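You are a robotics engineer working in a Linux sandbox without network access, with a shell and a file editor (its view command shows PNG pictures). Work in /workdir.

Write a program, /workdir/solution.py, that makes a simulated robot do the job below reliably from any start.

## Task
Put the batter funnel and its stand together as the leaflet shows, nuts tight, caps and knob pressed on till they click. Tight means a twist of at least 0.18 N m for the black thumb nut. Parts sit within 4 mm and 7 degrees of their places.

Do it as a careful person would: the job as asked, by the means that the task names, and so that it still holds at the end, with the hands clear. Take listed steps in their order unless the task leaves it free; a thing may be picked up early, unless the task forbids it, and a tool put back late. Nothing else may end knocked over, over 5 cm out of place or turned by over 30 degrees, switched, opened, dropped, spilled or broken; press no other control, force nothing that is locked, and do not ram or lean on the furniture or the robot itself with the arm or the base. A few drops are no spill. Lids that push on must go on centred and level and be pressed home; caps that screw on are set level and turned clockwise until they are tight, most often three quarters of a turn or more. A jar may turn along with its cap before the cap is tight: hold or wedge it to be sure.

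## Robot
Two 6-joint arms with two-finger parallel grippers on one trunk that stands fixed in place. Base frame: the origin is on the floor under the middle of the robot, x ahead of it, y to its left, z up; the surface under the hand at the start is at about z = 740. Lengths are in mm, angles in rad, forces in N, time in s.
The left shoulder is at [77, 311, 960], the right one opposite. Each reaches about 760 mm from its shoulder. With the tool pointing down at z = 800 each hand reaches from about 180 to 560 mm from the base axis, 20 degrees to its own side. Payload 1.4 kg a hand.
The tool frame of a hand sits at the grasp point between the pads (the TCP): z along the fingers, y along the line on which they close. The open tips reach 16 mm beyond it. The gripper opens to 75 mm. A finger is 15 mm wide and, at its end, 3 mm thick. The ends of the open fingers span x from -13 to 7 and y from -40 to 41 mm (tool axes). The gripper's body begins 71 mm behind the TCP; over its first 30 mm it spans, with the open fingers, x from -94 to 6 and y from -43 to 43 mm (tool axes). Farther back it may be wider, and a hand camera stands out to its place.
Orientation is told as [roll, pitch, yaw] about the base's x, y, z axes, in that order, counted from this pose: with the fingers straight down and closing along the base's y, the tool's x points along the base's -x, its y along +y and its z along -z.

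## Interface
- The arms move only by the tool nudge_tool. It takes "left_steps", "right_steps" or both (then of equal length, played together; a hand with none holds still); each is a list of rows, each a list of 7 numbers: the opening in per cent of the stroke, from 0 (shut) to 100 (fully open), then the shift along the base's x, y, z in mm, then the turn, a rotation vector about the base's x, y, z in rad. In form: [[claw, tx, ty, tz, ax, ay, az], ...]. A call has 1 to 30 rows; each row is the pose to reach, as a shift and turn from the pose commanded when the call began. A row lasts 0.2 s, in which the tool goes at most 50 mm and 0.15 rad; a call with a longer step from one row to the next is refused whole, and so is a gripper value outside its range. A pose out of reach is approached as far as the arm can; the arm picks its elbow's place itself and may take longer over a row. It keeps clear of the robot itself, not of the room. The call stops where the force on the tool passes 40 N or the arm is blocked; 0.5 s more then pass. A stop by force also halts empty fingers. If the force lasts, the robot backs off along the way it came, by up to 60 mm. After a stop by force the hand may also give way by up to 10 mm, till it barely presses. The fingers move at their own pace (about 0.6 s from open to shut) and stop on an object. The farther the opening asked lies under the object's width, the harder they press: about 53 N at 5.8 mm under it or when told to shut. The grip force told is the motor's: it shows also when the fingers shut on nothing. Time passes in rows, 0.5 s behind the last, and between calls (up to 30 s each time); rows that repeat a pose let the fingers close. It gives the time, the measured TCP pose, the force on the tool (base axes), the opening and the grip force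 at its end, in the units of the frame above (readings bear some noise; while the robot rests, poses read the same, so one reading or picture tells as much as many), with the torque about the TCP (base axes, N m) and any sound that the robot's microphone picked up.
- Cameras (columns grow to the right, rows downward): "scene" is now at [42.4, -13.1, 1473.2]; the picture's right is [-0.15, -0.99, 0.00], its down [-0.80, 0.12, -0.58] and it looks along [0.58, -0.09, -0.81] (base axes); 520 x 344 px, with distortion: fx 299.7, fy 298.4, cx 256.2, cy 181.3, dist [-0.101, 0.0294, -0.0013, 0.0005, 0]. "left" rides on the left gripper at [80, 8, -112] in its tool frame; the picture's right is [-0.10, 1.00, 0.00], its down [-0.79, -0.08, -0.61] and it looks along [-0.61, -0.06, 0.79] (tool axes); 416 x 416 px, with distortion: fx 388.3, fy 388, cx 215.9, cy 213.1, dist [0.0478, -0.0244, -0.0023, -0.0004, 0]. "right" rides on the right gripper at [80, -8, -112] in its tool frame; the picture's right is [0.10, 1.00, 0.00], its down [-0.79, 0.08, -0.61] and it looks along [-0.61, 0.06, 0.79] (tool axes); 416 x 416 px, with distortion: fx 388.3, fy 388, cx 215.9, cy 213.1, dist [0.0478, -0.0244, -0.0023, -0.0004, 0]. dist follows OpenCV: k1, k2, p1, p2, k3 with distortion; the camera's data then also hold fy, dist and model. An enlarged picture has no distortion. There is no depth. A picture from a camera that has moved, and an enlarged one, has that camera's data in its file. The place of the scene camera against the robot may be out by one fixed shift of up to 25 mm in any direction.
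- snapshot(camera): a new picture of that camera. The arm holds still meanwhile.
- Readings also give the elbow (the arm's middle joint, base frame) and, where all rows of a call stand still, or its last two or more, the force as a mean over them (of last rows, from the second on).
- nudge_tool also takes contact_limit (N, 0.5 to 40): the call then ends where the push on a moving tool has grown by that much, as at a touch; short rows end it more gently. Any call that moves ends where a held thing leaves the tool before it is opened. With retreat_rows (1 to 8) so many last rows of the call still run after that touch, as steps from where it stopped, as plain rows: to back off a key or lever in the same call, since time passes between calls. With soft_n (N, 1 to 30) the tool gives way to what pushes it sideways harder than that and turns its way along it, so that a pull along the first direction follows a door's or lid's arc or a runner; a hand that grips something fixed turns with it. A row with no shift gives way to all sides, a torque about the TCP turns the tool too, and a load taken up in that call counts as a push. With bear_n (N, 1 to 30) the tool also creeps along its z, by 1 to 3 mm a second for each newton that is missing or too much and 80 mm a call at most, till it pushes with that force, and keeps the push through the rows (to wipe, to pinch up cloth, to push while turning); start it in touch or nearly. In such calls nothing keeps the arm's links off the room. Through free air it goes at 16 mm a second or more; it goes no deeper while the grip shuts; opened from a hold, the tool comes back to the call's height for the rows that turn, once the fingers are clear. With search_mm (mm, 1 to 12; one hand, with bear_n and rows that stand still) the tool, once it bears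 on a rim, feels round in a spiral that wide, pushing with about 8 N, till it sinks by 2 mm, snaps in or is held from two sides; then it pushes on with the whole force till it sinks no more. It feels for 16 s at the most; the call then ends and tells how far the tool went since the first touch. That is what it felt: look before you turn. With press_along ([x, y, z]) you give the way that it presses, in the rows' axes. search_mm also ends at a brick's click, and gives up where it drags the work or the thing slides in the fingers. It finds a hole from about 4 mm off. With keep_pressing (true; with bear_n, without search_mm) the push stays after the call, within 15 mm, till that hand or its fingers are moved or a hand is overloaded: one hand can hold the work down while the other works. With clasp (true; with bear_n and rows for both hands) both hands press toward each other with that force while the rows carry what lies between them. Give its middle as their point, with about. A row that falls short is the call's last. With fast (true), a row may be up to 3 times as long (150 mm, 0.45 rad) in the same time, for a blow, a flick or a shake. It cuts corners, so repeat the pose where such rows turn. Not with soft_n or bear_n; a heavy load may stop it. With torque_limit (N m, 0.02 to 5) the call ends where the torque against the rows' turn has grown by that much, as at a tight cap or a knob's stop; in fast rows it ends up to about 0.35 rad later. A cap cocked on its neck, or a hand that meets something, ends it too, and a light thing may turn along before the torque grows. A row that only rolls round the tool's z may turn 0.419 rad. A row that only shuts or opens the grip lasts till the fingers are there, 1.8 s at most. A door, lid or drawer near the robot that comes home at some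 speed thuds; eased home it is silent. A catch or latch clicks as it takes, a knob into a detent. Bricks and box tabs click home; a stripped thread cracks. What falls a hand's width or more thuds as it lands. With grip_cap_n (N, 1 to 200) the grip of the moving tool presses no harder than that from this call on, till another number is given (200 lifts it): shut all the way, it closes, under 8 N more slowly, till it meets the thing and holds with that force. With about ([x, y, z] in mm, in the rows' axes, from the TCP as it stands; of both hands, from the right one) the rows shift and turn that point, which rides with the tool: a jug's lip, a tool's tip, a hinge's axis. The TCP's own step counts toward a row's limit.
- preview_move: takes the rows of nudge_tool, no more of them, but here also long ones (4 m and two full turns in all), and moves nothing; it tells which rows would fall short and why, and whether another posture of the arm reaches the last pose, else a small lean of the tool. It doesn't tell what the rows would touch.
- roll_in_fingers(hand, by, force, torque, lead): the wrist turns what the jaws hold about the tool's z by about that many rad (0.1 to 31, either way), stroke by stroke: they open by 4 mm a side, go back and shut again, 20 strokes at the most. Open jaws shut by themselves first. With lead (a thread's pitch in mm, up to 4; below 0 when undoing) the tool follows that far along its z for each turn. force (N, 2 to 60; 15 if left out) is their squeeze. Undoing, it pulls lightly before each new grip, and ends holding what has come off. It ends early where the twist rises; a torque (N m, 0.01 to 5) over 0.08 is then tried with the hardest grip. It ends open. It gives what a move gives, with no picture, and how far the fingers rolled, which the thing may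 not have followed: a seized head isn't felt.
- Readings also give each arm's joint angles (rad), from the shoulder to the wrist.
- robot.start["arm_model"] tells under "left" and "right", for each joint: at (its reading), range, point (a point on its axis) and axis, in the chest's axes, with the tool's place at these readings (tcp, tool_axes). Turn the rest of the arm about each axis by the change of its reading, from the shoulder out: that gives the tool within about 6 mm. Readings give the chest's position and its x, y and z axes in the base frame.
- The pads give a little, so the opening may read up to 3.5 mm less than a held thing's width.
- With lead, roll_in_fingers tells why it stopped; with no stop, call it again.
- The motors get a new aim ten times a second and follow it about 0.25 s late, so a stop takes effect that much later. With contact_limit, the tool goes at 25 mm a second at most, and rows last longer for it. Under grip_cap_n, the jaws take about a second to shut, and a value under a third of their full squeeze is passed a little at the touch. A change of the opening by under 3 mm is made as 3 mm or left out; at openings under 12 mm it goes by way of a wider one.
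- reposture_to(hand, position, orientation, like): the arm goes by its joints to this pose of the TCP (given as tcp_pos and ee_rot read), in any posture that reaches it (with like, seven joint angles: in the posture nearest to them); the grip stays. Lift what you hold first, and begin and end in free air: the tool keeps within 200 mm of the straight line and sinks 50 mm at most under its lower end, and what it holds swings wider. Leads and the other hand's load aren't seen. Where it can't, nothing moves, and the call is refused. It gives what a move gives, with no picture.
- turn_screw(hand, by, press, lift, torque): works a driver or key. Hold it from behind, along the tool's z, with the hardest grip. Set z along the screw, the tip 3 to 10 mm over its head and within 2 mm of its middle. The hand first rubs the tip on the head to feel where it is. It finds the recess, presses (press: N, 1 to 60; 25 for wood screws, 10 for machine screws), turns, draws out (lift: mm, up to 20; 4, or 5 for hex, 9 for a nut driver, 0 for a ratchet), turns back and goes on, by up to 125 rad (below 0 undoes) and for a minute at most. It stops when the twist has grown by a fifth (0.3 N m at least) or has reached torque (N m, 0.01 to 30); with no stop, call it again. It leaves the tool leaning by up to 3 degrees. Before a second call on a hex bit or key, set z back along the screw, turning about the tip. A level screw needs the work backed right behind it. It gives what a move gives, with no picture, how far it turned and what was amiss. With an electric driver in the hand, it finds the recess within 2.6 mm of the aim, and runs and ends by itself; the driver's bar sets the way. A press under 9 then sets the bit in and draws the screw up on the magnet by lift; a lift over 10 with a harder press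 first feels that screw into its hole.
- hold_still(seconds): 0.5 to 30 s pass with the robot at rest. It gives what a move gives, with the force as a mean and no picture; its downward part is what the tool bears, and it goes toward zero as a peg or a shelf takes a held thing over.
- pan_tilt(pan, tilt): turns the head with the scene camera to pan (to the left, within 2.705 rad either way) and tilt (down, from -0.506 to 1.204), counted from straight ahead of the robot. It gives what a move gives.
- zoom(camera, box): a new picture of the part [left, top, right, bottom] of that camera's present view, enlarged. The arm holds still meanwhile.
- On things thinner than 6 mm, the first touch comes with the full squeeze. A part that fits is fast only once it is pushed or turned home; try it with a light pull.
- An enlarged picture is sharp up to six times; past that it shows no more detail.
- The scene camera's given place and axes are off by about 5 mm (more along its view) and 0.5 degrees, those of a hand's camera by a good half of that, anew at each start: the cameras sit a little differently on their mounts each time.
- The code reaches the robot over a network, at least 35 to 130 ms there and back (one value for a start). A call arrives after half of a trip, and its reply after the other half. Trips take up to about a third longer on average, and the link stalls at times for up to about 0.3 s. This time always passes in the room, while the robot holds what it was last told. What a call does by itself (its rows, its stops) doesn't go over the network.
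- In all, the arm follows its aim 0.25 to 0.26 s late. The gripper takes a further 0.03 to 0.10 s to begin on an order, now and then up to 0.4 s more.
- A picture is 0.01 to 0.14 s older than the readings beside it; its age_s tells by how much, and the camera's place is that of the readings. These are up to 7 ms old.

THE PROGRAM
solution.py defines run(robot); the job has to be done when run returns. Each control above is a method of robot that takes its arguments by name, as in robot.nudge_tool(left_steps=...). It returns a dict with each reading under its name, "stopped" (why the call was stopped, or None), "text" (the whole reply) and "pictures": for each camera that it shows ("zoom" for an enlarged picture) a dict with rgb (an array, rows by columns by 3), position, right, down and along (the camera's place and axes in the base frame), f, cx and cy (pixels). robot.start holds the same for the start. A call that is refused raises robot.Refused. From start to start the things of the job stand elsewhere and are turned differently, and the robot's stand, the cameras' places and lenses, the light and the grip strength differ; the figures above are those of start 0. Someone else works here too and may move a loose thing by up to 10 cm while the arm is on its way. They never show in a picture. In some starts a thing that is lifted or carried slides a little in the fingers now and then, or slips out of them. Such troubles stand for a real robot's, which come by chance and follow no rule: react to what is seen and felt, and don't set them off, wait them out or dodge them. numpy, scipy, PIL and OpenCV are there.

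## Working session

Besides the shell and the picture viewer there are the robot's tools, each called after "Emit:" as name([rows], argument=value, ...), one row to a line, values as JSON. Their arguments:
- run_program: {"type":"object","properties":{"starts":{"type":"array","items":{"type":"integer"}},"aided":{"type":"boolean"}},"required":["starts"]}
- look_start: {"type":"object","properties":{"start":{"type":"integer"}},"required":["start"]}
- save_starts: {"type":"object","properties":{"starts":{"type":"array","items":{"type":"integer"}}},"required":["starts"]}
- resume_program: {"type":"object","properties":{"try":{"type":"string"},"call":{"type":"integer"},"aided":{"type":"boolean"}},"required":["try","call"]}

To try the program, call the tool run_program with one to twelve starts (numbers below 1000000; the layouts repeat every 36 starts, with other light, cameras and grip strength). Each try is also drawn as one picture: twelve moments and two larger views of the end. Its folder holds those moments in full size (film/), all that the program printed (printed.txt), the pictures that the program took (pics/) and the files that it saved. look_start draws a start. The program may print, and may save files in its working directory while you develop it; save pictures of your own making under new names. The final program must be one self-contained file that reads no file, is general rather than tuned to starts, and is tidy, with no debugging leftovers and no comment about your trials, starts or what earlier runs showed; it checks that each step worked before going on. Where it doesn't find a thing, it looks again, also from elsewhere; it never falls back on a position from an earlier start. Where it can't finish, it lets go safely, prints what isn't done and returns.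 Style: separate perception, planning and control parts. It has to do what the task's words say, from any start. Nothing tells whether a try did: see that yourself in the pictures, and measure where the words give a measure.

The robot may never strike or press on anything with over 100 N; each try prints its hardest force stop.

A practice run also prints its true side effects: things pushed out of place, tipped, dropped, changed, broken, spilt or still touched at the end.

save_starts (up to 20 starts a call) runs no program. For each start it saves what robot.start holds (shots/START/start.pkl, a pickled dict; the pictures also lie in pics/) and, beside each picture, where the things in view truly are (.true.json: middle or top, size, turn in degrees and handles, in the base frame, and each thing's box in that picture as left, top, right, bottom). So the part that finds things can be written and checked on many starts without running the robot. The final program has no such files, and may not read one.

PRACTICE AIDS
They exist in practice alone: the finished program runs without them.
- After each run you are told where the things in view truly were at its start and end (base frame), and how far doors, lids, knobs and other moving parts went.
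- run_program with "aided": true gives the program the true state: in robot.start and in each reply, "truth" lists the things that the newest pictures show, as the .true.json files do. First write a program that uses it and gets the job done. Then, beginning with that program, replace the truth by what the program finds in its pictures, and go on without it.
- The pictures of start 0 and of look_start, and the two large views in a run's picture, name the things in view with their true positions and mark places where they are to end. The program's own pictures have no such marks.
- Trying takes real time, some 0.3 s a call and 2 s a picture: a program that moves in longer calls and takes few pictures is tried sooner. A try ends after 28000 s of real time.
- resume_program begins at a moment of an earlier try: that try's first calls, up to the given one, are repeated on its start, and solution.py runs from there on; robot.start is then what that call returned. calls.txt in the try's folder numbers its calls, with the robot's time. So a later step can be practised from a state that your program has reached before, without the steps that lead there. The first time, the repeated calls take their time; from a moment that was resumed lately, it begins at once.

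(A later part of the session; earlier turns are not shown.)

```bash
cd /workdir && grep -n "PLATFORM" src/*.py && cat dev/t15.py dev/t16.py && cat dev/all10.sh && cat sol.sh && cat dev/drive.py
```

```text
src/b_shapes.py:70:PLATFORM = Shape(hulls=[box(-200, 172, -420, 420, 850, 893)])
src/g_scene.py:62:        self.table, self.platform = Solid(TABLE), Solid(PLATFORM, rig.base)
from off import *
def why(job,part,T=None,lift=30.,caution=1.,spare=14.):
    grips=grips_for(part.kind,spare); T=part.T if T is None else T
    print(part.kind.name,apply(T,part.shape.middle),'base',apply(inverse(job.rig.base.T),apply(T,part.shape.middle)),'tilt',np.degrees(np.arccos(T[2,2])).round())
    for hand in job.rig.hands:
        r=job.reach(hand,part,grips,T,lift=lift,caution=caution)
        tools=r.tools; ok=np.isfinite(grips.cost)[:,None]&(tools[...,2,2]<.3)
        q=hand.tool.rough_joints_for(tools); j=ok&(joint_room(q)>.1)&(joint_room(hand.tool.rough_joints_for(moved(tools,lift*EZ)))>.1)
        a=np.isfinite(r.cost)
        for g in range(len(r.cost)): r.check(g)
        b=np.isfinite(r.cost)
        print(' ',hand.side,'down',ok.sum(),'joints',j.sum(),'floors',a.sum(),'all',b.sum(),'pitches',sorted(set(np.degrees(grips.pitch[b.any(1)]).round().astype(int).tolist())))
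if __name__=='__main__':
    job=off('025_start11/ck/*_9.pkl'); part=job.scene.loose(KINDS['cap'])[0]; why(job,part)
    for T,l in resting_places(job.scene,part)[:10]: why(job,part,T)
    why(job,part,job.scene.target(PLACES[9]))
    job=off('021_start15/ck/*_0.pkl')
    for p in job.scene.known():
        if not p.kind.large: why(job,p)
from t15 import *
core.trace=lambda *a: print(*a)
job=off('025_start11/ck/*_9.pkl'); part=job.scene.loose(KINDS['cap'])[0]; why(job,part)
t=time.time(); p=job.plan([part],PLACES[9]); print(time.time()-t, p[3].T)
job=off('021_start15/ck/*_0.pkl')
for p in job.scene.known():
    if p.middle[0]<-165: why(job,p,spare=7.)
cd /workdir; python3 build.py; cd dev; export OMP_NUM_THREADS=1; (python3 t10.py 0 1 2 3 4 5 > /tmp/a.txt 2>&1 &  python3 t10.py 6 8 13 14 15 16 > /tmp/b.txt 2>&1; wait); cut -c1-420 /tmp/a.txt /tmp/b.txt
#!/bin/bash
# sol.sh 'drive args' [import]
cat > /workdir/solution.py <<F
import sys; sys.path.insert(0,'/workdir/dev')
from drive import *
$2
def run(robot): drive(robot,$1)
F
python3 /workdir/build.py
"""dev driver: logging, checkpoints, truth-fed survey"""
import core, pickle, time, os, glob, sys, traceback
from tools import *
STATE=dict(n=0,looks=0,follow=[],job=None,t0=time.time(),truth={})
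def log(*a):
    j=STATE['job']; t=j.rig.reply['time_s'] if j else 0
    with open('log.txt','a') as f: print(f"[{STATE['n']} {t:.0f}s]",*a,file=f)
class Wrap:
    def __init__(s,r): s.r=r; s.start=r.start; s.Refused=r.Refused
    def __getattr__(s,name):
        def f(**k):
            rep=getattr(s.r,name)(**k); STATE['n']+=1
            if rep.get('stopped'): log('STOPPED',rep['stopped'])
            odd=[l for l in rep['text'].splitlines() if name not in('zoom','snapshot') and not l.startswith(('time_s','left_','right_','chest','head','left joints','right joints','stops so'))]
            odd=[l for l in odd if 'stopped' not in l]
            if odd: log('TEXT',' | '.join(odd)[:300])
            if 'truth' in rep: STATE['last_truth']=rep['truth']
            return rep
        return f
def name_of(b): return b.kind.name if hasattr(b,'kind') else [k for k,v in vars(core).items() if v is b.shape][0]
def trace(tag,*a):
    if tag=='follow': STATE['follow'].append(a); return
    if tag=='look':
        pic,bodies,blockers,fit=a; k=STATE['looks']=STATE['looks']+1; os.makedirs('looks',exist_ok=True)
        side=[h.side for h in STATE['job'].rig.hands if h.camera is pic.camera]
        B=pic.camera.belief; saved=B.save(); before=[inverse(pic.camera.T)@b.T for b in bodies]
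        if fit.change is not None: B.restore(saved,fit.change)
        pic.T=pic.camera.T; rgb=pic.rgb; pic.rgb=bright(rgb); im=overlay(pic,bodies,blockers,px=7); pic.rgb=rgb
        if side: pickle.dump((dict(freeze(pic),rgb=cv2.imencode('.png',pic.rgb)[1]),[(name_of(b),b.T) for b in bodies],[(name_of(b),b.T) for b in blockers if hasattr(b,'kind') and b not in bodies],[(h.T,round(h.width)) for h in STATE['job'].rig.hands]),open(f'looks/{k:03d}.fit','wb'))
        mv=[np.linalg.norm(apply(inverse(pic.T)@b.T,b.shape.middle)-apply(o,b.shape.middle)) for b,o in zip(bodies,before)]
        B.restore(saved); pic.T=pic.camera.T
        im=np.ascontiguousarray(im[::-1,::-1] if side else im); cv2.putText(im,f"{k} {fit.score:.2f}",(4,20),0,.6,(255,255,0),2); save_img(f'looks/{k:03d}.jpg',im)
        log(f'look {k}',side[0][0] if side else 'head',f'{fit.score:.2f} s{fit.surprise:.1f}',*[f"{name_of(b)}:{fit.score_of(b):.2f}/{len(fit.hits.get(b,()))}/{m:.1f}" for b,m in zip(bodies,mv)]); return
    if tag=='identify':
        pic,rated,canvas=a; rated=[(g.search,g) for g in rated]; S,best=max(rated,key=lambda p:p[1].merit,default=(None,None)); k=STATE['looks']=STATE['looks']+1; os.makedirs('looks',exist_ok=True)
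        side=[h.side for h in STATE['job'].rig.hands if h.camera is pic.camera]; im=bright(pic.rgb); where=(); found=best is not None and best.sure
        tilt=lambda T: round(np.degrees(np.arccos(T[2,2].clip(-1,1))))
        if best is not None and hasattr(best,'fitted'):
            rgb=pic.rgb; pic.rgb=im; im=overlay(pic,[Solid(S.kind.shape,at=best.fitted)],S.scene.blockers(),px=7); pic.rgb=rgb; where=(apply(best.fitted,S.kind.shape.middle),)
        name=S.kind.name if S else '-'
        im=np.ascontiguousarray(im[::-1,::-1] if side else im); cv2.putText(im,f"{k} {name} {'' if found else 'NO'}",(4,20),0,.6,(255,255,0),2); save_img(f'looks/{k:03d}.jpg',im)
        gs=sorted([(s,g) for s,g in rated if hasattr(g,'fitted')],key=lambda p:-p[1].merit)
        STATE.setdefault('rated',[]).append((k,[(s.kind.name,apply(g.fitted,s.kind.shape.middle),tilt(g.fitted),*g.notes,g.sure,g.merit) for s,g in gs]))
        if side or STATE.get('keep'): pickle.dump((freeze(pic),[(s.kind.name,g.fitted,g.merit) for s,g in gs],STATE.get('last_truth')),open(f'looks/{k:03d}.pkl','wb'))
        rival=[(s,g) for s,g in gs if s is not gs[0][0] or (abs if s.kind.flips else float)(g.fitted[:3,2]@gs[0][1].fitted[:3,2])<.8][:1]
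        if gs and S.kind.colour!='steel':
            row=[canvas.tones*(.6+.4*canvas.free[:,None])]
            for s_,g in gs[:1]+rival:
                canvas.compare(s_.kind,g.fitted); layers,used,pred,shown=canvas.last; d=canvas.blurred(canvas.backdrop*~shown[:,None]); d[used]+=pred; row.append(d)
            row=np.hstack([cv2.resize(np.uint8(np.clip(r*1.2,0,255)).reshape(canvas.side,canvas.side,3),(166,166),interpolation=cv2.INTER_CUBIC)[::-1 if side else 1,::-1 if side else 1] for r in (row+[0*row[0]])[:3]])
            cv2.putText(row,f"{k} "+' '.join(f"{s_.kind.name[-3:]}{tilt(g.fitted)}:{g.merit:.0f}" for s_,g in gs[:1]+rival),(4,16),0,.5,(255,0,0),1); save_img(f'looks/{k:03d}r.jpg',row)
        log(f'ident {k}',side[0][0] if side else 'head',name,'OK' if found else 'no',*where,*[f"[{s.kind.name[-3:]} {tilt(g.fitted)} e{g.notes[0]:.2f} c{g.notes[1]:.2f} g{g.notes[2]:.2f} m{g.merit:.4g}]" for s,g in gs[:1]+rival]); return
    log(tag,*[round(float(v),2) if isinstance(v,(float,np.floating)) else v for v in a])
core.trace=trace
SHARED={id(v):('g',k) for k,v in vars(core).items() if isinstance(v,Shape)}; SHARED.update({id(v):('k',k) for k,v in KINDS.items()}); SHARED.update({id(v):('p',k) for k,v in enumerate(PLACES)})
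class P(pickle.Pickler):
    def persistent_id(s,o): return ('r',0) if isinstance(o,Wrap) else SHARED.get(id(o))
def checkpoint(job,tag):
    os.makedirs('ck',exist_ok=True); job.rig.reply={k:v for k,v in job.rig.reply.items() if k!='pictures'}
    with open(f"ck/{STATE['n']:04d}_{tag}.pkl",'wb') as f: P(f).dump((job,STATE['n'],STATE['looks']))
    log('CHECKPOINT',tag,f"real {time.time()-STATE['t0']:.0f} cpu {time.process_time():.0f}")
def load(path,robot):
    class U(pickle.Unpickler):
        def persistent_load(s,i): return robot if i[0]=='r' else {'g':vars(core),'k':KINDS,'p':PLACES}[i[0]][i[1]]
    job,STATE['n'],STATE['looks']=U(open(path,'rb')).load()
    if not hasattr(job,'done'):
        job.done=[p for p in PLACES if p.name in getattr(job.scene,'fitted',())]; job.rig.clicked=False
        for h in job.rig.hands: h.limbs=[Solid(s) for s in LIMBS]
    for h in job.rig.hands: h.__dict__.setdefault('span',75.)
    job.rig.__dict__.setdefault('popped',0)
    return job
def drive(robot,resume=None,stop=None,hook=None,skip=(),tries=3):
    core.ATTEMPTS=tries
    robot=Wrap(robot)
    try:
        if robot.start['time_s']>0: job=STATE['job']=load(glob.glob('/workdir/runs/'+resume)[0],robot)
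        else:
            job=STATE['job']=Job(robot); job.prepare(); log('MISSING',[p.kind.name for p in job.scene.parts if p.state=='missing'])
        if hook: return hook(job)
        for k,place in enumerate(PLACES[:stop]):
            if place not in job.done and k not in skip:
                checkpoint(job,str(k)); log('=====',place.name); job.complete(place)
                if job.rig.popped: log('MEND'); job.mend()
        checkpoint(job,'end'); job.finish(); print('done')
    except Exception:
        log(traceback.format_exc()); print('failed')
```

```bash
cd /workdir && cat src/a_geometry.py src/b_shapes.py
```

```text
"""Assembles the batter funnel and its stand as the leaflet shows.

The file has four parts: models (shapes, arm), perception, planning and control.
Lengths are in mm, angles in rad; poses are 4 x 4 matrices; a twist is (shift, turn).
World poses are told in the frame of the stand: its axis is x = y = 0, and z is the base's height.
"""
import itertools
from contextlib import suppress
from dataclasses import dataclass, field
from functools import cached_property, lru_cache

import cv2
import numpy as np
from scipy.sparse.csgraph import dijkstra
from scipy.spatial import ConvexHull
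from scipy.spatial.distance import cdist
from scipy.spatial.transform import Rotation

# ======================================================================================
# Geometry
# ======================================================================================

EX, EY, EZ = np.eye(3)


def unit(v):
    v = np.asarray(v, float)
    return v / np.maximum(np.linalg.norm(v, axis=-1, keepdims=True), 1e-12)


def skew(w):
    return np.array([[0.0, -w[2], w[1]], [w[2], 0.0, -w[0]], [-w[1], w[0], 0.0]])


def rot(w):
    """The rotation matrix of a rotation vector."""
    return cv2.Rodrigues(np.asarray(w, float))[0]


def turning(axis, angle):
    """The rotations about a unit axis by one angle or by a stack of angles."""
    K, angle = skew(axis), np.asarray(angle, float)[..., None, None]
    return np.eye(3) + np.sin(angle) * K + (1 - np.cos(angle)) * (K @ K)


def rotvec(R):
    return Rotation.from_matrix(R).as_rotvec()


def swing(a, b):
    """The smallest rotation that takes the direction a to b."""
    a, b = unit(a), unit(b)
    axis = np.cross(a, b)
    if np.linalg.norm(axis) < 1e-9:
        axis = np.cross(a, EY if abs(a[1]) < 0.9 else EX)
    return rot(unit(axis) * angle_between(a, b))


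def angle_between(a, b):
    return np.arctan2(np.linalg.norm(np.cross(a, b)), np.dot(a, b))


def pose(R=np.eye(3), p=(0, 0, 0)):
    T = np.zeros(np.broadcast_shapes(np.shape(R)[:-2], np.shape(p)[:-1]) + (4, 4))
    T[..., :3, :3], T[..., :3, 3], T[..., 3, 3] = R, p, 1
    return T


def moved(T, shift):
    return pose(T[..., :3, :3], T[..., :3, 3] + shift)


def inverse(T):
    return pose(T[:3, :3].T, -T[:3, :3].T @ T[:3, 3])


def apply(T, X):
    """The points X of the frame T (or of each frame of a stack) in the frame that T is told in."""
    X = np.asarray(X, float)
    return X @ np.swapaxes(T[..., :3, :3], -1, -2) + (T[..., :3, 3] if X.ndim == 1 else T[..., None, :3, 3])


def small_pose(twist):
    return pose(rot(twist[3:]), twist[:3])


def adjoint(T):
    """Takes a twist in the frame T to the frame that T is told in."""
    A = np.zeros((6, 6))
    A[:3, :3] = A[3:, 3:] = T[:3, :3]
    A[:3, 3:] = skew(T[:3, 3]) @ T[:3, :3]
    return A


def between(A, B, share):
    turn = rotvec(B[:3, :3] @ A[:3, :3].T)
    return pose(rot(turn * share) @ A[:3, :3], A[:3, 3] + share * (B[:3, 3] - A[:3, 3]))


def spread(shift, turn):
    """The covariance of a twist with these standard deviations (one or three of each)."""
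    return np.diag(np.r_[np.ones(3) * shift, np.ones(3) * turn] ** 2)


def rounded_box(x0, x1, y0, y1, radius, steps=5):
    corners = [(x1 - radius, y1 - radius), (x0 + radius, y1 - radius),
               (x0 + radius, y0 + radius), (x1 - radius, y0 + radius)]
    return [(x + radius * np.cos(a), y + radius * np.sin(a)) for k, (x, y) in enumerate(corners)
            for a in (k + np.linspace(0, 1, steps + 1)) * np.pi / 2]


def prism(outline, z0, z1):
    return [(x, y, z) for z in (z0, z1) for x, y in outline]


def box(x0, x1, y0, y1, z0, z1):
    return list(itertools.product((x0, x1), (y0, y1), (z0, z1)))


class Shape:
    """A solid made of lathed pieces and convex hulls.

    A lathed piece is (x, y, profile): the profile's (radius, z) points run with the material on their left.
    """

    CREASE = 0.75

    def __init__(self, lathes=(), hulls=()):
        self.lathes = [(x, y, np.array(p, float)) for x, y, p in lathes]
        self.faces = np.array([[x, y, *p[i], *p[i + 1]] for x, y, p in self.lathes
                               for i in range(len(p) - 1)]).reshape(-1, 6)
        self.planes, ridges, corners = [], [], []
        for points in hulls:
            hull = ConvexHull(np.array(points, float))
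            self.planes.append(np.unique(hull.equations.round(4), axis=0))
            corners.append(hull.points)
            for i, near in enumerate(hull.neighbors):
                for k, j in enumerate(near):
                    na, nb = hull.equations[i, :3], hull.equations[j, :3]
                    if i < j and na @ nb < 0.9999:
                        ridges.append(np.r_[hull.points[np.delete(hull.simplices[i], k)].ravel(), na, nb])
        self.ridges = np.array(ridges).reshape(-1, 12)
        for x, y, p in self.lathes:
            r = p[:, 0].max()
            corners.append(box(x - r, x + r, y - r, y + r, p[:, 1].min(), p[:, 1].max()))
        corners = np.vstack(corners)
        self.low, self.high = corners.min(0), corners.max(0)
        self.middle = (self.low + self.high) / 2
        self.corners = np.array(list(itertools.product(*zip(self.low, self.high))))

    @cached_property
    def skin(self):
        """Points on the surface, about 7 mm apart."""
        points = [np.linspace(r[:3], r[3:6], int(np.linalg.norm(r[3:6] - r[:3]) / 7) + 2) for r in self.ridges]
        for x, y, r0, z0, r1, z1 in self.faces:
            for r, z in np.linspace((r0, z0), (r1, z1), int(np.hypot(r1 - r0, z1 - z0) / 9) + 1, endpoint=False):
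                a = np.linspace(0, 2 * np.pi, 4 * int(r / 4 + 1.5), endpoint=False)
                points.append(np.c_[x + r * np.cos(a), y + r * np.sin(a), z + 0 * a])
        return np.unique(np.vstack(points).round(2), axis=0)

    def meets(self, X, Y):
        """At which share of their length the lines from X to Y first meet the shape; infinite where they don't."""
        X, D = np.broadcast_arrays(X, np.where(np.abs(Y - X) < 1e-9, 1e-9, Y - X))
        t0, t1 = (self.low - X) / D, (self.high - X) / D
        near = np.maximum(np.minimum(t0, t1).max(1), 0) <= np.minimum(np.maximum(t0, t1).min(1), 1)
        shares = np.full(len(X), np.inf)
        if near.any():
            shares[near] = self._first_cuts(X[near], D[near])
        return shares

    def blocks(self, X, Y):
        return np.isfinite(self.meets(X, Y))

    def _first_cuts(self, X, D):
        cx, cy, r0, z0, r1, z1 = self.faces.T
        px, py, pz = X[:, :1] - cx, X[:, 1:2] - cy, X[:, 2:] - z0
        dx, dy, dz = D[:, :1], D[:, 1:2], D[:, 2:]
        height = np.where(np.abs(z1 - z0) < 1e-3, 1e-3, z1 - z0)
        slope = (r1 - r0) / height
        r = r0 + slope * pz
        a = dx * dx + dy * dy - (slope * dz) ** 2
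        b = px * dx + py * dy - r * slope * dz
        square = b * b - a * (px * px + py * py - r * r)
        first = np.full(len(X), np.inf)
        for sign in (-1, 1):
            t = (sign * np.sqrt(np.maximum(square, 0)) - b) / np.where(np.abs(a) < 1e-9, 1e-9, a)
            along = (pz + t * dz) / height
            cut = (square > 0) & (t > 0) & (t < 1) & (along >= 0) & (along <= 1)
            first = np.minimum(first, np.where(cut, t, np.inf).min(1, initial=np.inf))
        for planes in self.planes:
            rate = D @ planes[:, :3].T
            t = -(X @ planes[:, :3].T + planes[:, 3]) / np.where(np.abs(rate) < 1e-9, 1e-9, rate)
            enter, leave = np.where(rate <= -1e-9, t, 0).max(1, initial=0), np.where(rate > -1e-9, t, 1).min(1, initial=1)
            first = np.minimum(first, np.where(enter < leave, enter, np.inf))
        return first

    def normals(self, X):
        return unit(np.stack([self.distance(X + 0.2 * axis) - self.distance(X - 0.2 * axis) for axis in np.eye(3)], 1))

    def distance(self, X):
        """How far the points X lie outside the shape."""
        best = np.full(len(X), np.inf)
        for x, y, p in self.lathes:
            q = np.c_[np.hypot(X[:, 0] - x, X[:, 1] - y), X[:, 2]][:, None] - p
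            edge = np.roll(p, -1, 0) - p
            t = np.clip((q * edge).sum(2) / np.maximum((edge * edge).sum(1), 1e-9), 0, 1)
            gap = np.linalg.norm(q - t[..., None] * edge, axis=2).min(1)
            spans = (q[..., 1] > 0) != (q[..., 1] > edge[:, 1])
            right = (edge[:, 0] * q[..., 1] - edge[:, 1] * q[..., 0]) * np.sign(edge[:, 1]) > 0
            best = np.minimum(best, np.where((spans & right).sum(1) % 2, -gap, gap))
        for planes in self.planes:
            best = np.minimum(best, (X @ planes[:, :3].T + planes[:, 3]).max(1))
        return best

    def edges(self, eye, step):
        """The outlines and creases that face the eye, as rows of point, tangent, outward normal, is-outline."""
        rows = []

        def add(X, tangent, na, nb, sharp):
            fa, fb = ((eye - X) * na).sum(1) > 0, ((eye - X) * nb).sum(1) > 0
            rows.append(np.c_[X, tangent, unit(na + nb), fa != fb][(fa != fb) | (fa & fb & sharp)])

        for x, y, p in self.lathes:
            d = unit(np.diff(p, axis=0))
            nr, nz = d[:, 1], -d[:, 0]
            for i in range(0 if np.allclose(p[0], p[-1]) else 1, len(p) - 1):
                if p[i, 0] > 0:
                    count = int(max(10, 2 * np.pi * p[i, 0] / step))
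                    a = (np.arange(count) + 0.5) * 2 * np.pi / count
                    out = np.c_[np.cos(a), np.sin(a), 0 * a]
                    add([x, y, p[i, 1]] + p[i, 0] * out, np.cross(EZ, out), nr[i - 1] * out + nz[i - 1] * EZ,
                        nr[i] * out + nz[i] * EZ, d[i - 1] @ d[i] < self.CREASE)
            ex, ey = eye[0] - x, eye[1] - y
            for i in np.flatnonzero(nr > 0.05):
                c = (nr[i] * p[i, 0] - nz[i] * (eye[2] - p[i, 1])) / (nr[i] * np.hypot(ex, ey) + 1e-9)
                count = int(np.linalg.norm(p[i + 1] - p[i]) / step + 0.7)
                if abs(c) < 1 and count:
                    rz = p[i] + np.outer((np.arange(count) + 0.5) / count, p[i + 1] - p[i])
                    for a in np.arctan2(ey, ex) + np.array([1, -1]) * np.arccos(c):
                        out = np.array([np.cos(a), np.sin(a), 0])
                        rest = np.r_[d[i, 0] * out + d[i, 1] * EZ, nr[i] * out + nz[i] * EZ, 1]
                        rows.append(np.c_[[x, y, 0] + rz[:, :1] * out + rz[:, 1:] * EZ, np.tile(rest, (count, 1))])
        if len(self.ridges):
            start, run = self.ridges[:, :3], self.ridges[:, 3:6] - self.ridges[:, :3]
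            length = np.linalg.norm(run, axis=1)
            at = np.arange(step / 2, length.sum(), step)
            k = np.searchsorted(np.cumsum(length), at)
            share = 1 - (np.cumsum(length)[k] - at) / length[k]
            na, nb = self.ridges[k, 6:9], self.ridges[k, 9:]
            add(start[k] + share[:, None] * run[k], unit(run[k]), na, nb, (na * nb).sum(1) < self.CREASE)
        return np.vstack(rows)
# ======================================================================================
# Models of the parts, their surroundings and the hand
# ======================================================================================

TABLE_Z, BOARD_Z, PLATE_Z = 740.0, 752.0, 766.0
TABLE_EDGE, BOARD_HALF = -212.0, np.array([160.0, 430.0])
SOCKETS = [(76 * np.cos(a), 76 * np.sin(a)) for a in np.radians([0, 135, -135])]
STUDS = [(0.0, 76.0), (0.0, -76.0)]
PEGS = [(-98.0, 24.0), (-98.0, -24.0)]
LEG_HOLDERS = [(125.0, 269.0), (125.0, 327.0), (125.0, 385.0)]
ROD_HOLDER, FUNNEL_HOLDER, RING_REST = (115.0, -155.0), (70.0, -310.0), (-30.0, 310.0)
SHOULDER, RING_THICKNESS, STUD_TOP, EAR_Z, EAR_THICKNESS, BRIDGE_TOP, COLLAR_TOP = 136.0, 6.6, 47.0, 106.0, 2.3, 26.0, 98.0


def tube(inner, outer, z0, z1):
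    return [(inner, z0), (outer, z0), (outer, z1), (inner, z1), (inner, z0)]


def dome(radius, height, fillet):
    return [(radius - fillet * (1 - np.cos(a)), height - fillet * (1 - np.sin(a)))
            for a in np.linspace(0, np.pi / 2, 5)] + [(0, height)]


def lathed(profile):
    return Shape([(0, 0, profile)])


def nozzle(tip, bore):
    return lathed([(bore, 1.2), (bore + 1.2, 0), (11, 0), (11, 10.5), (tip, 22.5), (bore, 22.5), (bore, 1.2)])


PLATE = Shape([(x, y, [(11.5, 0), (11.5, 24), (7.75, 24), (6.25, 22.5), (6.25, 0)]) for x, y in SOCKETS]
              + [(x, y, [(0, 0), (2.55, 0), (2.55, 13), (1.5, 15), (0, 15)]) for x, y in PEGS]
              + [(0, 0, [(31.5, 0), (31.5, 4.2), (28.6, 4.2), (28.6, 0)])],
              [prism(rounded_box(-119.6, 94.7, -94.6, 94.6, 21.6), -10.4, 0)])
SOCKETS_AND_PEGS = Shape(PLATE.lathes[:5])
LEG = lathed([(0, 0), (5, 0), (6, 1), (6, SHOULDER), (3.5, SHOULDER), (3.5, 148.9), (2, 152), (0, 152)])
CUP = lathed([(0, 0), (27.5, 0), (27.5, 22), (25.1, 22), (25.1, 2.4), (0, 2.4)])
NARROW_NOZZLE, WIDE_NOZZLE = nozzle(5.5, 2.9), nozzle(6.0, 3.3)
CAP = lathed([(0, 11), (3.6, 11), (3.6, 1.3), (4.9, 0), (8.9, 0)] + dome(8.9, 13.7, 3.6))
KNOB = lathed([(0, 12), (3.6, 12), (3.6, 1.3), (4.9, 0), (12, 0), (13, 1)] + dome(13, 22, 4))
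NUT = lathed([(3.2, 1), (4.2, 0), (7.3, 0), (7.3, 4.8), (12.7, 4.8), (12.7, 12.9), (11.6, 14), (7.55, 14), (7.5, 13.95),
              (3.2, 13.95), (3.2, 1)])
SPRING = lathed(tube(5.5, 6.9, 0, 26))
ROD = lathed([(0, 0), (5.2, 0), (5.2, 25.4), (10.65, 30.8), (3.5, 36.8), (3.5, 94), (8, 94), (8, COLLAR_TOP),
              (3.5, COLLAR_TOP), (3.5, 155.8), (1.8, 161), (0, 161)])
RING = Shape([(0, 0, [(58.3, 0), (70.1, 0), (70.1, 6.25), (60.4, 6.25), (58.3, 4.3), (58.3, 0)])]
             + [(x, y, tube(4.0, 11.4, 0, RING_THICKNESS)) for x, y in SOCKETS]
             + [(x, y, [(0, 0), (11.4, 0), (11.4, RING_THICKNESS), (2.85, RING_THICKNESS), (2.85, STUD_TOP - 1.5),
                        (2, STUD_TOP), (0, STUD_TOP)]) for x, y in STUDS])
BEAD = [(55 + 0.95 * np.cos(a), 125 + 0.95 * np.sin(a)) for a in np.radians(np.arange(-50, 231, 35))]
FUNNEL = Shape([(0, 0, [(5.7, 0), (6.9, 0), (6.9, 24.5), (55, 88), (55, 123.5), *BEAD, (54.5, 123.5), (54.5, 88.3),
                        (5.7, 25), (5.7, 0)])]
               + [(x, y, tube(3.7, 10, EAR_Z, EAR_Z + EAR_THICKNESS)) for x, y in STUDS],
               [box(-7.5, 7.5, side * 54.7, side * 69.5, EAR_Z + 0.1, EAR_Z + EAR_THICKNESS + 0.1) for side in (1, -1)])
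BRIDGE = Shape([(x, y, [(3.3, 20), (3.3, 0), (7.6, 0), (7.6, 20)]) for x, y in STUDS]
               + [(x, y, [(3.6, 25), (3.6, 26.05), (0, 26.05)]) for x, y in [(0, 0), *STUDS]],
               [prism(rounded_box(-13, 13, -88.3, 88.3, 11), 19.2, BRIDGE_TOP)])

BOARD = Shape(hulls=[prism(rounded_box(-160, 160, -430, 430, 12), TABLE_Z, BOARD_Z)])
HOLDERS = Shape([(x, y, tube(7.1, 13.9, BOARD_Z, BOARD_Z + 21.5)) for x, y in LEG_HOLDERS]
                + [(*ROD_HOLDER, tube(6, 13, BOARD_Z, BOARD_Z + 19.6)),
                   (*FUNNEL_HOLDER, tube(8.9, 24, BOARD_Z, BOARD_Z + 22.7))],
                [box(RING_REST[0] + x - 3.8, RING_REST[0] + x + 3.8, RING_REST[1] - 74, RING_REST[1] + 74,
                     BOARD_Z, BOARD_Z + 10) for x in (-38, 33.5)])
TABLE = Shape(hulls=[box(TABLE_EDGE, 500, -720, 720, TABLE_Z - 40, TABLE_Z)])
TOWEL = Shape(hulls=[box(25, 340, 490, 690, TABLE_Z, TABLE_Z + 50)])
LEAFLET = Shape(hulls=[box(200, 400, -260, 300, TABLE_Z, TABLE_Z + 1) + box(280, 400, -260, 300, 1060, 1061)])
LOW_CLUTTER, TALL_CLUTTER = (Shape(hulls=[box(TABLE_EDGE, 500, -720, 720, TABLE_Z - 40, BOARD_Z + height)]) for height in (22, 125))
PLATFORM = Shape(hulls=[box(-200, 172, -420, 420, 850, 893)])

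# A finger as (z, x of its slanted front edge, thickness); its back edge is straight.
FINGER_SECTIONS = np.array([(16, -5, 3), (-18, -33.5, 8.5), (-37, -52, 17), (-47, -71, 21),
                            (-55, -94, 25), (-72, -94, 25)], float)
FINGER_BACK = 7.0
PAD = np.array([1.0, 0.0, 9.0])
FULL_OPENING = 75.0
OPEN_FINGERTIPS = Shape(hulls=[[(x, side * (FULL_OPENING / 2 + y), z)
                                for z, xs, ys in ((16, (-5.4, 6.5), (0.2, 3.0)), (-18, (-33.5, 7.5), (0.95, 8.5)))
                                for x in xs for y in ys] for side in (1, -1)])


LIMBS = [lathed([(0, -30), (50, -30), (50, 110), (80, 150), (80, 335), (0, 335)]),
         lathed([(0, -30), (58, -30), (58, 290), (0, 290)]), lathed([(0, -45), (60, -45), (95, 30), (95, 100), (0, 100)])]


@lru_cache(None)
def hand_shape(opening):
    """The hand as it hides things from the cameras."""
    slices = [[(x, side * (opening / 2 + y), z) for z, front, thickness in sections
               for x in (front - 0.5, FINGER_BACK + 0.5) for y in (0.2, thickness + 0.5)]
              for side in (1, -1) for sections in (FINGER_SECTIONS[:2], FINGER_SECTIONS[1:])]
    return Shape([(-44, 0, [(0, -200), (31, -200), (31, -92), (0, -92)])], slices + [box(-94, 9, -43, 43, -92, -63)])


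@lru_cache(None)
def hand_balls(opening):
    """Balls (x, y, z, radius) that cover the hand. Away from the fingertips they are wider, for safety."""
    balls = []
    for z in (14.5, 10, 4, -3, -11, -20, -31, -44, -60):
        front, thickness = (np.interp(-z, -FINGER_SECTIONS[:, 0], FINGER_SECTIONS[:, k]) for k in (1, 2))
        r = thickness / 2
        for x in np.linspace(front + r, FINGER_BACK - r, int((FINGER_BACK - front) / (2 * r + 3)) + 2):
            balls += [(x, side * (opening / 2 + r), z, r + max(0.0, -0.06 * z)) for side in (1, -1)]
    balls += [(x, y, -81, 17) for x in np.linspace(-83, -4, 5) for y in np.linspace(-33, 33, 4)]
    balls += [(-44, 0, z, 38) for z in (-110, -140, -172)] + [(-80, 0, -102, 24)]
    balls += [(x, 0, -122, 12) for x in (0, 18, 36, 54)]
    return np.array(balls + [(86, 0, -119, 26)], float)


@dataclass(eq=False)
class Rest:
    """A way to lie on a level floor: the tilt from upright and, if a part may be set down so, how far off that."""

    tilt: float
    leeway: float = 0.0


@dataclass(eq=False)
class Kind:
    """A kind of part. A hold is a point between the pads, the fingers' heading there and the width they meet.

    The shape looks the same after each of so many turns about its axis (0: any). Homes are its holders on the board,
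    and insert is the radius of a core of another colour.
    """

    name: str
    shape: Shape
    colour: str
    holds: list
    rests: list
    turns: int = 0
    flips: bool = False
    squeeze: float = 30.0
    homes: tuple = ()
    insert: float = 0.0

    @property
    def width(self):
        return self.holds[0][2]

    @property
    def size(self):
        return (self.shape.high - self.shape.low).max()

    @property
    def large(self):
        return self.size > 80

    @cached_property
    def symmetries(self):
        count = self.turns or 24
        spins = pose(turning(EZ, np.arange(count) * 2 * np.pi / count))
        flip = pose(turning(EX, np.pi), self.shape.high[2] * EZ)
        return np.concatenate([spins, spins @ flip]) if self.flips else spins

    def aligned(self, T, like):
        """Of the poses that look the same as T, the one whose axes lie nearest to those of another pose."""
        options = T @ self.symmetries
        T = options[(options[:, :3, :3] * like[:3, :3]).sum((1, 2)).argmax()]
        return T if self.turns else pose(swing(like[:3, 2], T[:3, 2]) @ like[:3, :3], T[:3, 3])

    def orientations(self, tilt, step):
        """The axes of the poses with this tilt, about a step apart."""
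        level = abs(np.sin(tilt)) < 0.01
        if level and not self.turns:
            return turning(EY, [tilt])
        whole = 2 * np.pi / (self.turns if level else 1 + self.flips)
        headings = turning(EZ, np.linspace(0, whole, int(whole / step) + 1, endpoint=False))
        spins = turning(EZ, [0.0] if level or not self.turns else [-0.6, 0.0, 0.6])
        return (headings[:, None] @ turning(EY, tilt) @ spins).reshape(-1, 3, 3)

    def centred(self, R, middle):
        return pose(R, middle - R @ self.shape.middle)

    def half_height(self, R):
        return -((self.shape.skin - self.shape.middle) @ R[2]).min()


def across(width, *heights):
    return [((0, 0, z), 0.0, width) for z in heights]


def along_wall(radius, z, width, degrees):
    return [((radius * np.cos(a), radius * np.sin(a), z), a + side * np.pi / 2, width)
            for a in np.radians(degrees) for side in (1, -1)]


LYING, UPSIDE_DOWN = np.pi / 2, np.pi
NOZZLE_RESTS = [Rest(0, 0.55), Rest(LYING), Rest(1.97, 0.2), Rest(UPSIDE_DOWN)]
CAP_RESTS = [Rest(0, 0.5), Rest(LYING, 0.37), Rest(UPSIDE_DOWN)]
RING_HOLDS = along_wall(64, 3.5, 12, [side * a for side in (1, -1) for a in (25, 45, 65, 112, 160)] + [180])
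KINDS = {kind.name: kind for kind in [
    Kind("wide nozzle", WIDE_NOZZLE, "yellow", across(22, 4, 8), NOZZLE_RESTS),
    Kind("narrow nozzle", NARROW_NOZZLE, "blue", across(22, 4, 8), NOZZLE_RESTS),
    Kind("drip cup", CUP, "red", across(55, 13), [Rest(0, 0.55), Rest(LYING, 0.2), Rest(UPSIDE_DOWN)], squeeze=15.0),
    Kind("leg", LEG, "steel", across(12, 115, 90), [Rest(LYING, 0.02)], homes=[(*xy, BOARD_Z) for xy in LEG_HOLDERS]),
    Kind("carrier ring", RING, "red", RING_HOLDS, [Rest(0, 0.02)], turns=1, squeeze=50.0, homes=[(*RING_REST, BOARD_Z + 10)]),
    Kind("cap", CAP, "black", across(18, 4, 8), CAP_RESTS, squeeze=50.0),
    Kind("funnel", FUNNEL, "steel", along_wall(54.7, 120, 3, range(-60, 61, 15)), [Rest(0), Rest(1.08, 0.02)], turns=2,
         squeeze=50.0, homes=[(*FUNNEL_HOLDER, BOARD_Z)]),
    Kind("valve rod", ROD, "steel", across(7, 147), [Rest(LYING, 0.02)], homes=[(*ROD_HOLDER, BOARD_Z)]),
    Kind("spring", SPRING, "coiled", across(13.8, 17), [Rest(0, 0.2), Rest(LYING, 0.4)], flips=True, squeeze=15.0),
    Kind("bridge", BRIDGE, "black", [((0, y, 22), np.pi / 2, 26) for y in (-45, -22, 0, 22)], [Rest(0, 0.02)],
         turns=2, squeeze=50.0),
    Kind("thumb nut", NUT, "black", across(25, 8, 11), [Rest(0, 0.37), Rest(LYING, 0.2), Rest(UPSIDE_DOWN)], squeeze=50.0,
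         insert=7.5),
    Kind("knob", KNOB, "red", across(26, 7, 14), CAP_RESTS, squeeze=50.0),
]}


@dataclass(eq=False)
class Place:
    """Where a part belongs, in the frame of what carries it.

    The part first engages at the height entry above its place, with its point tip; clear is the height at which it
    can be brought in from the side, and stop the one at which it comes to rest before it is pressed or screwed home.
    The guides are the places of other parts that it has to meet. Sway is its play (shift, turn) once it is fitted.
    """

    name: str
    kind: str
    carrier: str
    at: tuple
    entry: float
    finish: str = "rest"
    clear: float = 0.0
    tip: tuple = (0.0, 0.0, 0.0)
    guides: tuple = ()
    lever: float = 12.0
    pitch: float = 0.45
    stop: float = 0.0
    sway: tuple = (0.2, 0.004)

    def __post_init__(self):
        self.clear = max(self.clear, self.entry + 14)


LEGS = ("far leg", "left leg", "right leg")
BRIDGE_Z = RING_THICKNESS + EAR_THICKNESS
PLACES = [
    Place("wide nozzle", "wide nozzle", "plate", (*PEGS[1], 0), 15),
    Place("narrow nozzle", "narrow nozzle", "plate", (*PEGS[0], 0), 15),
    Place("drip cup", "drip cup", "plate", (0, 0, 0), 4.2, clear=32, lever=25),
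    *[Place(name, "leg", "plate", (x, y, 0), 24, lever=30, pitch=0.6, sway=(0.1, 0.012))
      for name, (x, y) in zip(LEGS, SOCKETS)],
    Place("carrier ring", "carrier ring", "plate", (0, 0, SHOULDER), 16, guides=LEGS, lever=70,
          sway=((1.8, 1.8, 0.3), (0.004, 0.004, 0.025))),
    *[Place("cap on the " + name, "cap", "carrier ring", (x, y, RING_THICKNESS), 16 - RING_THICKNESS, "click",
            pitch=0.3, stop=2) for name, (x, y) in zip(LEGS, SOCKETS)],
    Place("funnel", "funnel", "carrier ring", (0, 0, RING_THICKNESS - EAR_Z), STUD_TOP - RING_THICKNESS, clear=125,
          tip=(0, 0, EAR_Z), lever=70),
    Place("valve rod", "valve rod", "funnel", (0, 0, 2), 24, clear=140, lever=30, pitch=0.6, sway=(0.3, 0.012)),
    Place("spring", "spring", "valve rod", (0, 0, COLLAR_TOP), 161 - COLLAR_TOP, pitch=0.7),
    Place("bridge", "bridge", "carrier ring", (0, 0, BRIDGE_Z), STUD_TOP - BRIDGE_Z, guides=("valve rod", "funnel"),
          lever=70),
    *[Place(side + " thumb nut", "thumb nut", "carrier ring", (x, y, BRIDGE_Z + BRIDGE_TOP),
            STUD_TOP - BRIDGE_Z - BRIDGE_TOP, "screw", guides=("bridge",), stop=6)
      for side, (x, y) in zip(("left", "right"), STUDS)],
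    Place("knob", "knob", "valve rod", (0, 0, 149.4), 11.6, "click", guides=("bridge",), stop=2),
]
```

```bash
cd /workdir && cat src/h_planning.py
```

```text
# ======================================================================================
# Planning: free room, routes, grips and regrips
# ======================================================================================

SPARE_OPENINGS = (14.0, 7.0)
PAD_POINTS = np.array([(1, 0, 3), (1, 0, 6), (1, 0, 9), (1, 0, 12), (4, 0, 12.7), (-2, 0, 12.7)])
PITCH_STEP = np.radians(10)


def clearance(centres, radii, bodies, far=30.0):
    """For each set of balls in a stack, the smallest gap to any of the bodies (at most far)."""
    flat, radii = centres.reshape(-1, 3), np.tile(radii, len(centres))
    gaps = np.full(len(flat), far)
    low, high = flat.min(0) - radii.max() - far, flat.max(0) + radii.max() + far
    for body in bodies:
        T, shape = body.T, body.shape
        corners = apply(T, shape.corners)
        if (corners.max(0) > low).all() and (corners.min(0) < high).all():
            local = apply(inverse(T), flat)
            outside = np.maximum(np.abs(local - shape.middle) - (shape.high - shape.middle), 0)
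            near = np.flatnonzero(np.sqrt((outside * outside).sum(1)) - radii < gaps)
            if len(near):
                gaps[near] = np.minimum(gaps[near], shape.distance(local[near]) - radii[near])
    return gaps.reshape(len(centres), -1).min(1)


def arm_balls(arm, q, balls):
    """Centres and radii of the balls that ride with the tool and of those round the links, for a stack of angles."""
    T, points, axes = arm.rough_chain(q)
    shoulder, elbow, wrist, knuckle = np.moveaxis(points[:, 1:5], 1, 0)
    links = [knuckle + 62 * axes[:, 4], (knuckle + wrist) / 2, *np.linspace(wrist, elbow, 6), (shoulder + elbow) / 2]
    return (np.concatenate([apply(T, balls[:, :3]), np.stack(links, 1)], 1),
            np.r_[balls[:, 3], np.full(len(links), 44.0)])


def gaps_between(centres, radii, other_centres, other_radii):
    """For each set of balls in a stack, the smallest gap to one other set of balls."""
    gaps = cdist(centres.reshape(-1, 3), other_centres) - other_radii
    return (gaps.min(1).reshape(len(centres), -1) - radii).min(1)


class Room:
    """What one arm, with these balls riding on its tool, has to keep clear of."""

    def __init__(self, arm, balls, bodies, other=None):
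        self.arm, self.balls, self.bodies, self.other = arm, balls, bodies, other

    def gaps(self, q):
        centres, radii = arm_balls(self.arm, np.asarray(q), self.balls)
        gaps = clearance(centres, radii, self.bodies)
        return gaps if self.other is None else np.minimum(gaps, gaps_between(centres, radii, *self.other) - 10)

    def route(self, goal, margin=20.0):
        """The corners of a free way in joint space from where the arm is to the goal, or None."""
        ends = np.array([self.arm.q, goal])
        end_gaps, end_tools = self.gaps(ends), self.arm.rough_chain(ends)[0]

        def free(q):
            away = cdist(self.arm.rough_chain(q)[0][:, :3, 3], end_tools[:, :3, 3])
            return self.gaps(q) > np.minimum((end_gaps - 1.5 + 0.2 * away).min(1), margin)

        def passable(a, b):
            q = np.linspace(a, b, int(travel(a, b) / 12) + 2)
            return free(q[2::5] if len(q) > 10 else q).all() and free(q).all()

        if passable(*ends):
            return [goal]
        rng = np.random.default_rng(0)
        inward = unit((self.arm.root()[:3, 3] - end_tools[:, :3, 3]) * [1, 1, 0])
        raised = [self.arm.rough_joints_for(moved(end_tools, up * EZ + back * inward))
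                  for up in (0, 35, 80, 140, 200) for back in (0, 60, 140) if up or back]
        mixed = ends[0] + rng.uniform(-0.1, 1.1, (160, 1)) * (ends[1] - ends[0])
        nodes = np.vstack(raised + [mixed + rng.normal([0, -0.3, 0, 0, 0, 0], 0.3, mixed.shape)])
        nodes = nodes[joint_room(nodes) > 0.05]
        nodes = np.vstack([ends, nodes[free(nodes)]])
        scaled = nodes * [450, 450, 350, 335, 335, 250]
        lengths = cdist(scaled, scaled) + 80
        lengths[0, 1] = lengths[1, 0] = np.inf
        known = set()
        for _ in range(250):
            before = dijkstra(lengths, indices=0, return_predecessors=True)[1]
            path = [1]
            while path[-1] > 0:
                path.append(before[path[-1]])
            if path[-1] < 0:
                break
            for a, b in zip(path, path[1:]):
                if (a, b) not in known and not passable(nodes[a], nodes[b]):
                    lengths[a, b] = lengths[b, a] = np.inf
                    break
                known.add((a, b))
            else:
                return list(nodes[path[-2::-1]])
        return None


def strain(q, least_room):
    """A cost for postures near the joints' limits and with a stretched elbow."""
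    room = joint_room(q)
    cost = 2 * np.maximum(0.9 - q[..., 2], 0) + 3 * np.maximum(0.3 - room, 0) + 0.15 * (q[..., 4:] ** 2).sum(-1)
    return np.where(room > least_room, cost, np.inf)


def way_out(T):
    """The tool's poses on leaving a part that it held at T: up first, then back to where the camera sees it."""
    back = -T[..., :3, 2]
    return np.array([moved(T, up * EZ + away * back) for up, away in ((0, 0), (10, 0), (20, 0), (20, 20), (20, 42))])


@dataclass
class Grips:
    """Poses of the tool in a part's frame. Those that differ in pitch alone follow each other in rows."""

    T: np.ndarray
    pitch: np.ndarray
    cost: np.ndarray
    opening: float
    row: int


@lru_cache(None)
def grips_for(kind, spare):
    """The grips on a kind of part for fingers that open by so much more than its width. Deep ones cost least."""
    pitches = np.arange(-17, 19) * PITCH_STEP if kind.turns == 0 else np.arange(-3, 10) * PITCH_STEP
    poses, cost = [], []
    for (point, heading, _), pad in itertools.product(kind.holds, PAD_POINTS[:4] if kind.large else PAD_POINTS):
        R = tool_axes(heading, pitches)
        poses.append(pose(R, point - R @ pad))
        cost += [0.012 * (pad[2] - 3) ** 2 + 0.1 * abs(pad[0] - 1)] * len(pitches)
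    poses, opening = np.concatenate(poses), min(kind.width + spare, FULL_OPENING)
    balls = hand_balls(round(opening))
    fits = clearance(apply(poses, balls[:, :3]), balls[:, 3], [Solid(kind.shape)]) > 1.5
    return Grips(poses, np.resize(pitches, len(poses)), np.where(fits, cost, np.inf), opening, len(pitches))


def turning_grips(kind):
    """Grips on a nut that is home, so high that the fingertips stay clear of what is under it."""
    pitches = np.arange(2, 7) * PITCH_STEP
    R = tool_axes(0.0, pitches)
    return Grips(pose(R, 10.5 * EZ - R @ [3.5, 0, 12.2]), pitches, 0 * pitches, kind.width + SPARE_OPENINGS[0], len(pitches))


def grips_like(T, opening, leeway=0.0):
    """The grip T, and what it would be if the part were turned between the pads by up to the leeway."""
    turns = np.linspace(-leeway, leeway, 7) if leeway > 0.05 else np.zeros(1)
    poses = T @ pose(p=PAD) @ pose(turning(EY, turns)) @ pose(p=-PAD)
    return Grips(poses, 0 * turns, 5 * np.abs(turns), opening, len(turns))


class Reach:
    """What each grip costs one arm on a part in a given pose. Collisions are checked in full only on demand.

    Plans are made with full caution, so that the moves, checked with less, still find room.
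    """

    def __init__(self, arm, kind, grips, T, lift, floors, bodies, extra, caution):
        self.arm, self.part_pose = arm, T
        self.least_room, self.least_gap = 0.1 * caution, 2.6 * caution - 1.6
        self.room = Room(arm, hand_balls(round(grips.opening)), bodies)
        self.tools = (T @ kind.symmetries) @ grips.T[:, None]
        self.cost = np.full(self.tools.shape[:2], np.inf)
        self.cost[:] = (grips.cost + extra)[:, None]
        self.cost[self.tools[..., 2, 2] > 0.3] = np.inf
        for rise in (0, lift):
            left = np.isfinite(self.cost)
            self.cost[left] += strain(arm.rough_joints_for(moved(self.tools[left], rise * EZ)), self.least_room) / 2
        left = np.isfinite(self.cost)
        if left.any():
            balls = self.room.balls[ConvexHull(self.room.balls[:, :3]).vertices]
            low = clearance(apply(self.tools[left], balls[:, :3]), balls[:, 3], floors, far=2.0) < self.least_gap
            self.cost[left] += np.where(low, np.inf, 0)
        self.checked = np.zeros(len(self.cost), bool)

    @property
    def least(self):
        return self.cost.min(1)

    def check(self, grip):
        self.checked[grip] = True
        turns = np.flatnonzero(np.isfinite(self.cost[grip]))
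        if len(turns) == 0:
            return
        q = self.arm.rough_joints_for(way_out(self.tools[grip, turns]))
        gaps = np.where(joint_room(q) > self.least_room / 2, self.room.gaps(np.nan_to_num(q).reshape(-1, 6)).reshape(len(q), -1), -9)
        tight = 0.25 * np.maximum(4 - gaps[0], 0) + 0.15 * np.maximum(10 - gaps[2:].min(0), 0)
        self.cost[grip, turns] += np.where(gaps.min(0) > self.least_gap, tight, np.inf)

    def is_free(self, grip, turn):
        self.check(grip)
        return np.isfinite(self.cost[grip, turn])

    def tool(self, grip):
        return self.tools[grip, self.cost[grip].argmin()]

    def arc(self, grip):
        """The longest run of the grip's free tool poses round the part, clockwise, that the joints can follow."""
        self.check(grip)
        free = np.isfinite(self.cost[grip])
        q = self.arm.rough_joints_for(self.tools[grip])
        joined = free & np.roll(free, 1) & (np.abs(q - np.roll(q, 1, 0)).max(1) < 0.6)
        runs = [[k, *(j - 1 for j in itertools.takewhile(joined.__getitem__, range(k, k - 16, -1)))]
                for k in np.flatnonzero(free)]
        return self.tools[grip, max(runs, key=len, default=[])]

    def best(self):
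        """The tool's pose for the cheapest grip that is free, or None."""
        while np.isfinite(self.least.min()):
            grip = self.least.argmin()
            if self.checked[grip]:
                return self.tool(grip)
            self.check(grip)
        return None


@dataclass
class Stop:
    """A pose on a part's way to its place, with each hand's reach there."""

    reaches: list
    T: np.ndarray
    leeway: float = 0.0

    def taking(self):
        return np.concatenate([reach.least for reach in self.reaches])

    def leaving(self, row):
        """For each grip: the cost of letting the part go here, and the grip whose tool pose serves for it."""
        costs, steps = self.taking(), int(self.leeway / PITCH_STEP)
        index, shifts = np.arange(len(costs)), np.arange(-steps, steps + 1)[:, None]
        near = index - index % row + (index + shifts) % row
        options = costs[near] + 5 * PITCH_STEP * np.abs(shifts)
        return options.min(0), near[options.argmin(0), index]


def cheapest_way(start, stopovers, goal, row):
    """The cost and the first move (hand's number, tool's pose, next stop) of the best way through up to two stopovers."""
    stops = [start, *stopovers, goal]
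    takes, leaves = [s.taking() for s in stops], [s.leaving(row) for s in stops]
    count = len(takes[0]) // len(start.reaches)
    moves = np.array([(take + [cost for cost, _ in leaves]).min(1) for take in takes]) + 6.0
    for _ in range(400):
        total = moves[0, :, None] + moves + moves[:, -1]
        np.fill_diagonal(total, moves[0] + moves[:, -1])
        total[[0, -1]] = total[:, [0, -1]] = np.inf
        total[-1, -1] = moves[0, -1]
        if not np.isfinite(total.min()):
            break
        path = list(dict.fromkeys([0, *np.unravel_index(total.argmin(), total.shape), len(stops) - 1]))
        grips = [(takes[a] + leaves[b][0]).argmin() for a, b in zip(path, path[1:])]
        used = [use for a, b, g in zip(path, path[1:], grips) for use in ((a, g), (b, leaves[b][1][g]))]
        unchecked = [(i, g) for i, g in dict.fromkeys(used) if not stops[i].reaches[g // count].checked[g % count]]
        if not unchecked:
            hand = grips[0] // count
            return total.min(), hand, start.reaches[hand].tool(grips[0] % count), stops[path[1]]
        for i, g in unchecked:
            stops[i].reaches[g // count].check(g % count)
            takes[i], leaves[i] = stops[i].taking(), stops[i].leaving(row)
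            moves[i] = (takes[i] + [cost for cost, _ in leaves]).min(1) + 6.0
            moves[:, i] = (takes + leaves[i][0]).min(1) + 6.0
    return np.inf, None, None, None


def resting_places(scene, part):
    """Poses, each with its leeway, in which a part may be set down on the board: two roomy spots on either side."""
    kind = part.kind
    spots = np.array([(x, y, BOARD_Z + 30) for x in (-100, -50, 0, 50, 100) for y in np.arange(-380, 381, 40.0)])
    things = [body for body in scene.obstacles(part) if body not in scene.floors]
    room = clearance(spots[:, None] - [0, 0, 22], np.zeros(1), things, far=150.0) - kind.size / 2
    room = np.minimum(room, (BOARD_HALF - np.abs(spots[:, :2])).min(1) - kind.size / 2 + 15)
    worth = np.minimum(room, 50) - 0.06 * np.linalg.norm(apply(inverse(scene.rig.base.T), spots)[:, :2] - [400, 0], axis=1)
    rests = []
    for side in (1, -1):
        left = (spots[:, 1] * side > 0) & (room > 8)
        for _ in range(2):
            if left.any():
                spot = spots[np.where(left, worth, -np.inf).argmax()]
                left &= np.linalg.norm(spots - spot, axis=1) > 110
                rests += [(kind.centred(R, [*spot[:2], BOARD_Z + kind.half_height(R)]), rest.leeway)
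                          for rest in kind.rests if rest.leeway for R in kind.orientations(rest.tilt, 0.8)]
    return rests


def camera_poses(arm, mount, focus, distances, pitches):
    """Tool poses that aim the hand's camera at a point, a little beyond the fingertips, and their joint angles."""
    heading, pitch, distance = (a.ravel() for a in np.meshgrid(np.arange(20) * np.pi / 10, pitches, distances))
    R = tool_axes(heading, pitch)
    tools = pose(R, focus - R @ unit([-0.48, 0, 0.88]) * distance[:, None] - R @ mount[:3, 3])
    q = arm.rough_joints_for(tools)
    return tools[joint_room(q) > 0.12], q[joint_room(q) > 0.12]


def steep_views(hand, room, focus, bodies):
    """Joint angles, each with its worth, at which a hand's camera looks down on the floor round a point."""
    tools, q = camera_poses(hand.tool, hand.camera.value, focus, (280, 350, 430), (-0.6, -0.3, 0.0, 0.3))
    eyes = apply(tools, hand.camera.value[:3, 3])
    floor = focus + [(x, y, 3) for x in (-15, 15) for y in (-70, 0, 70)]
    return [(unit(eye - focus)[2] * unhidden(floor, eye, bodies).mean() - np.linalg.norm(eye - focus) / 2000, angles)
            for eye, angles, gap in zip(eyes, q, room.gaps(q) if len(q) else []) if gap > 22]


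def side_views(hand, room, first_eye, focus, bodies, blockers):
    """Joint angles, the best first, at which a hand's camera adds most to another eye's view of bodies at a point."""
    tools, q = camera_poses(hand.tool, hand.camera.value, focus, (235, 290, 360, 450), (-0.1, 0.2, 0.5, 0.8))
    if len(q) == 0:
        return []
    eyes = apply(tools, hand.camera.value[:3, 3])
    rays, distance = unit(focus - eyes), np.linalg.norm(focus - eyes, axis=1)
    worth = (1 - (rays @ unit(focus - first_eye)) ** 2) / np.sqrt(distance) * np.exp(-0.1 * np.abs(q - hand.tool.q).max(1))
    worth *= room.gaps(q) > 22
    blockers, ranked = [b for b in blockers if b is not hand and b not in hand.limbs], []
    for k in [k for k in np.argsort(-worth)[:45] if worth[k] > 0]:
        shares = []
        for body in bodies:
            rows = body.shape.edges(apply(inverse(body.T), eyes[k]), 3.0)
            X = apply(body.T, rows[:, :3] + 0.25 * rows[:, 6:9])
            X = X[np.linalg.norm(X - focus, axis=1) < 22 + bodies[0].shape.high[1]]
            shares.append(unhidden(X[::len(X) // 150 + 1], eyes[k], blockers).mean() if len(X) else 1)
        ranked.append((worth[k] * min(shares), k))
    return [q[k] for value, k in sorted(ranked, reverse=True) if value > 0]
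```

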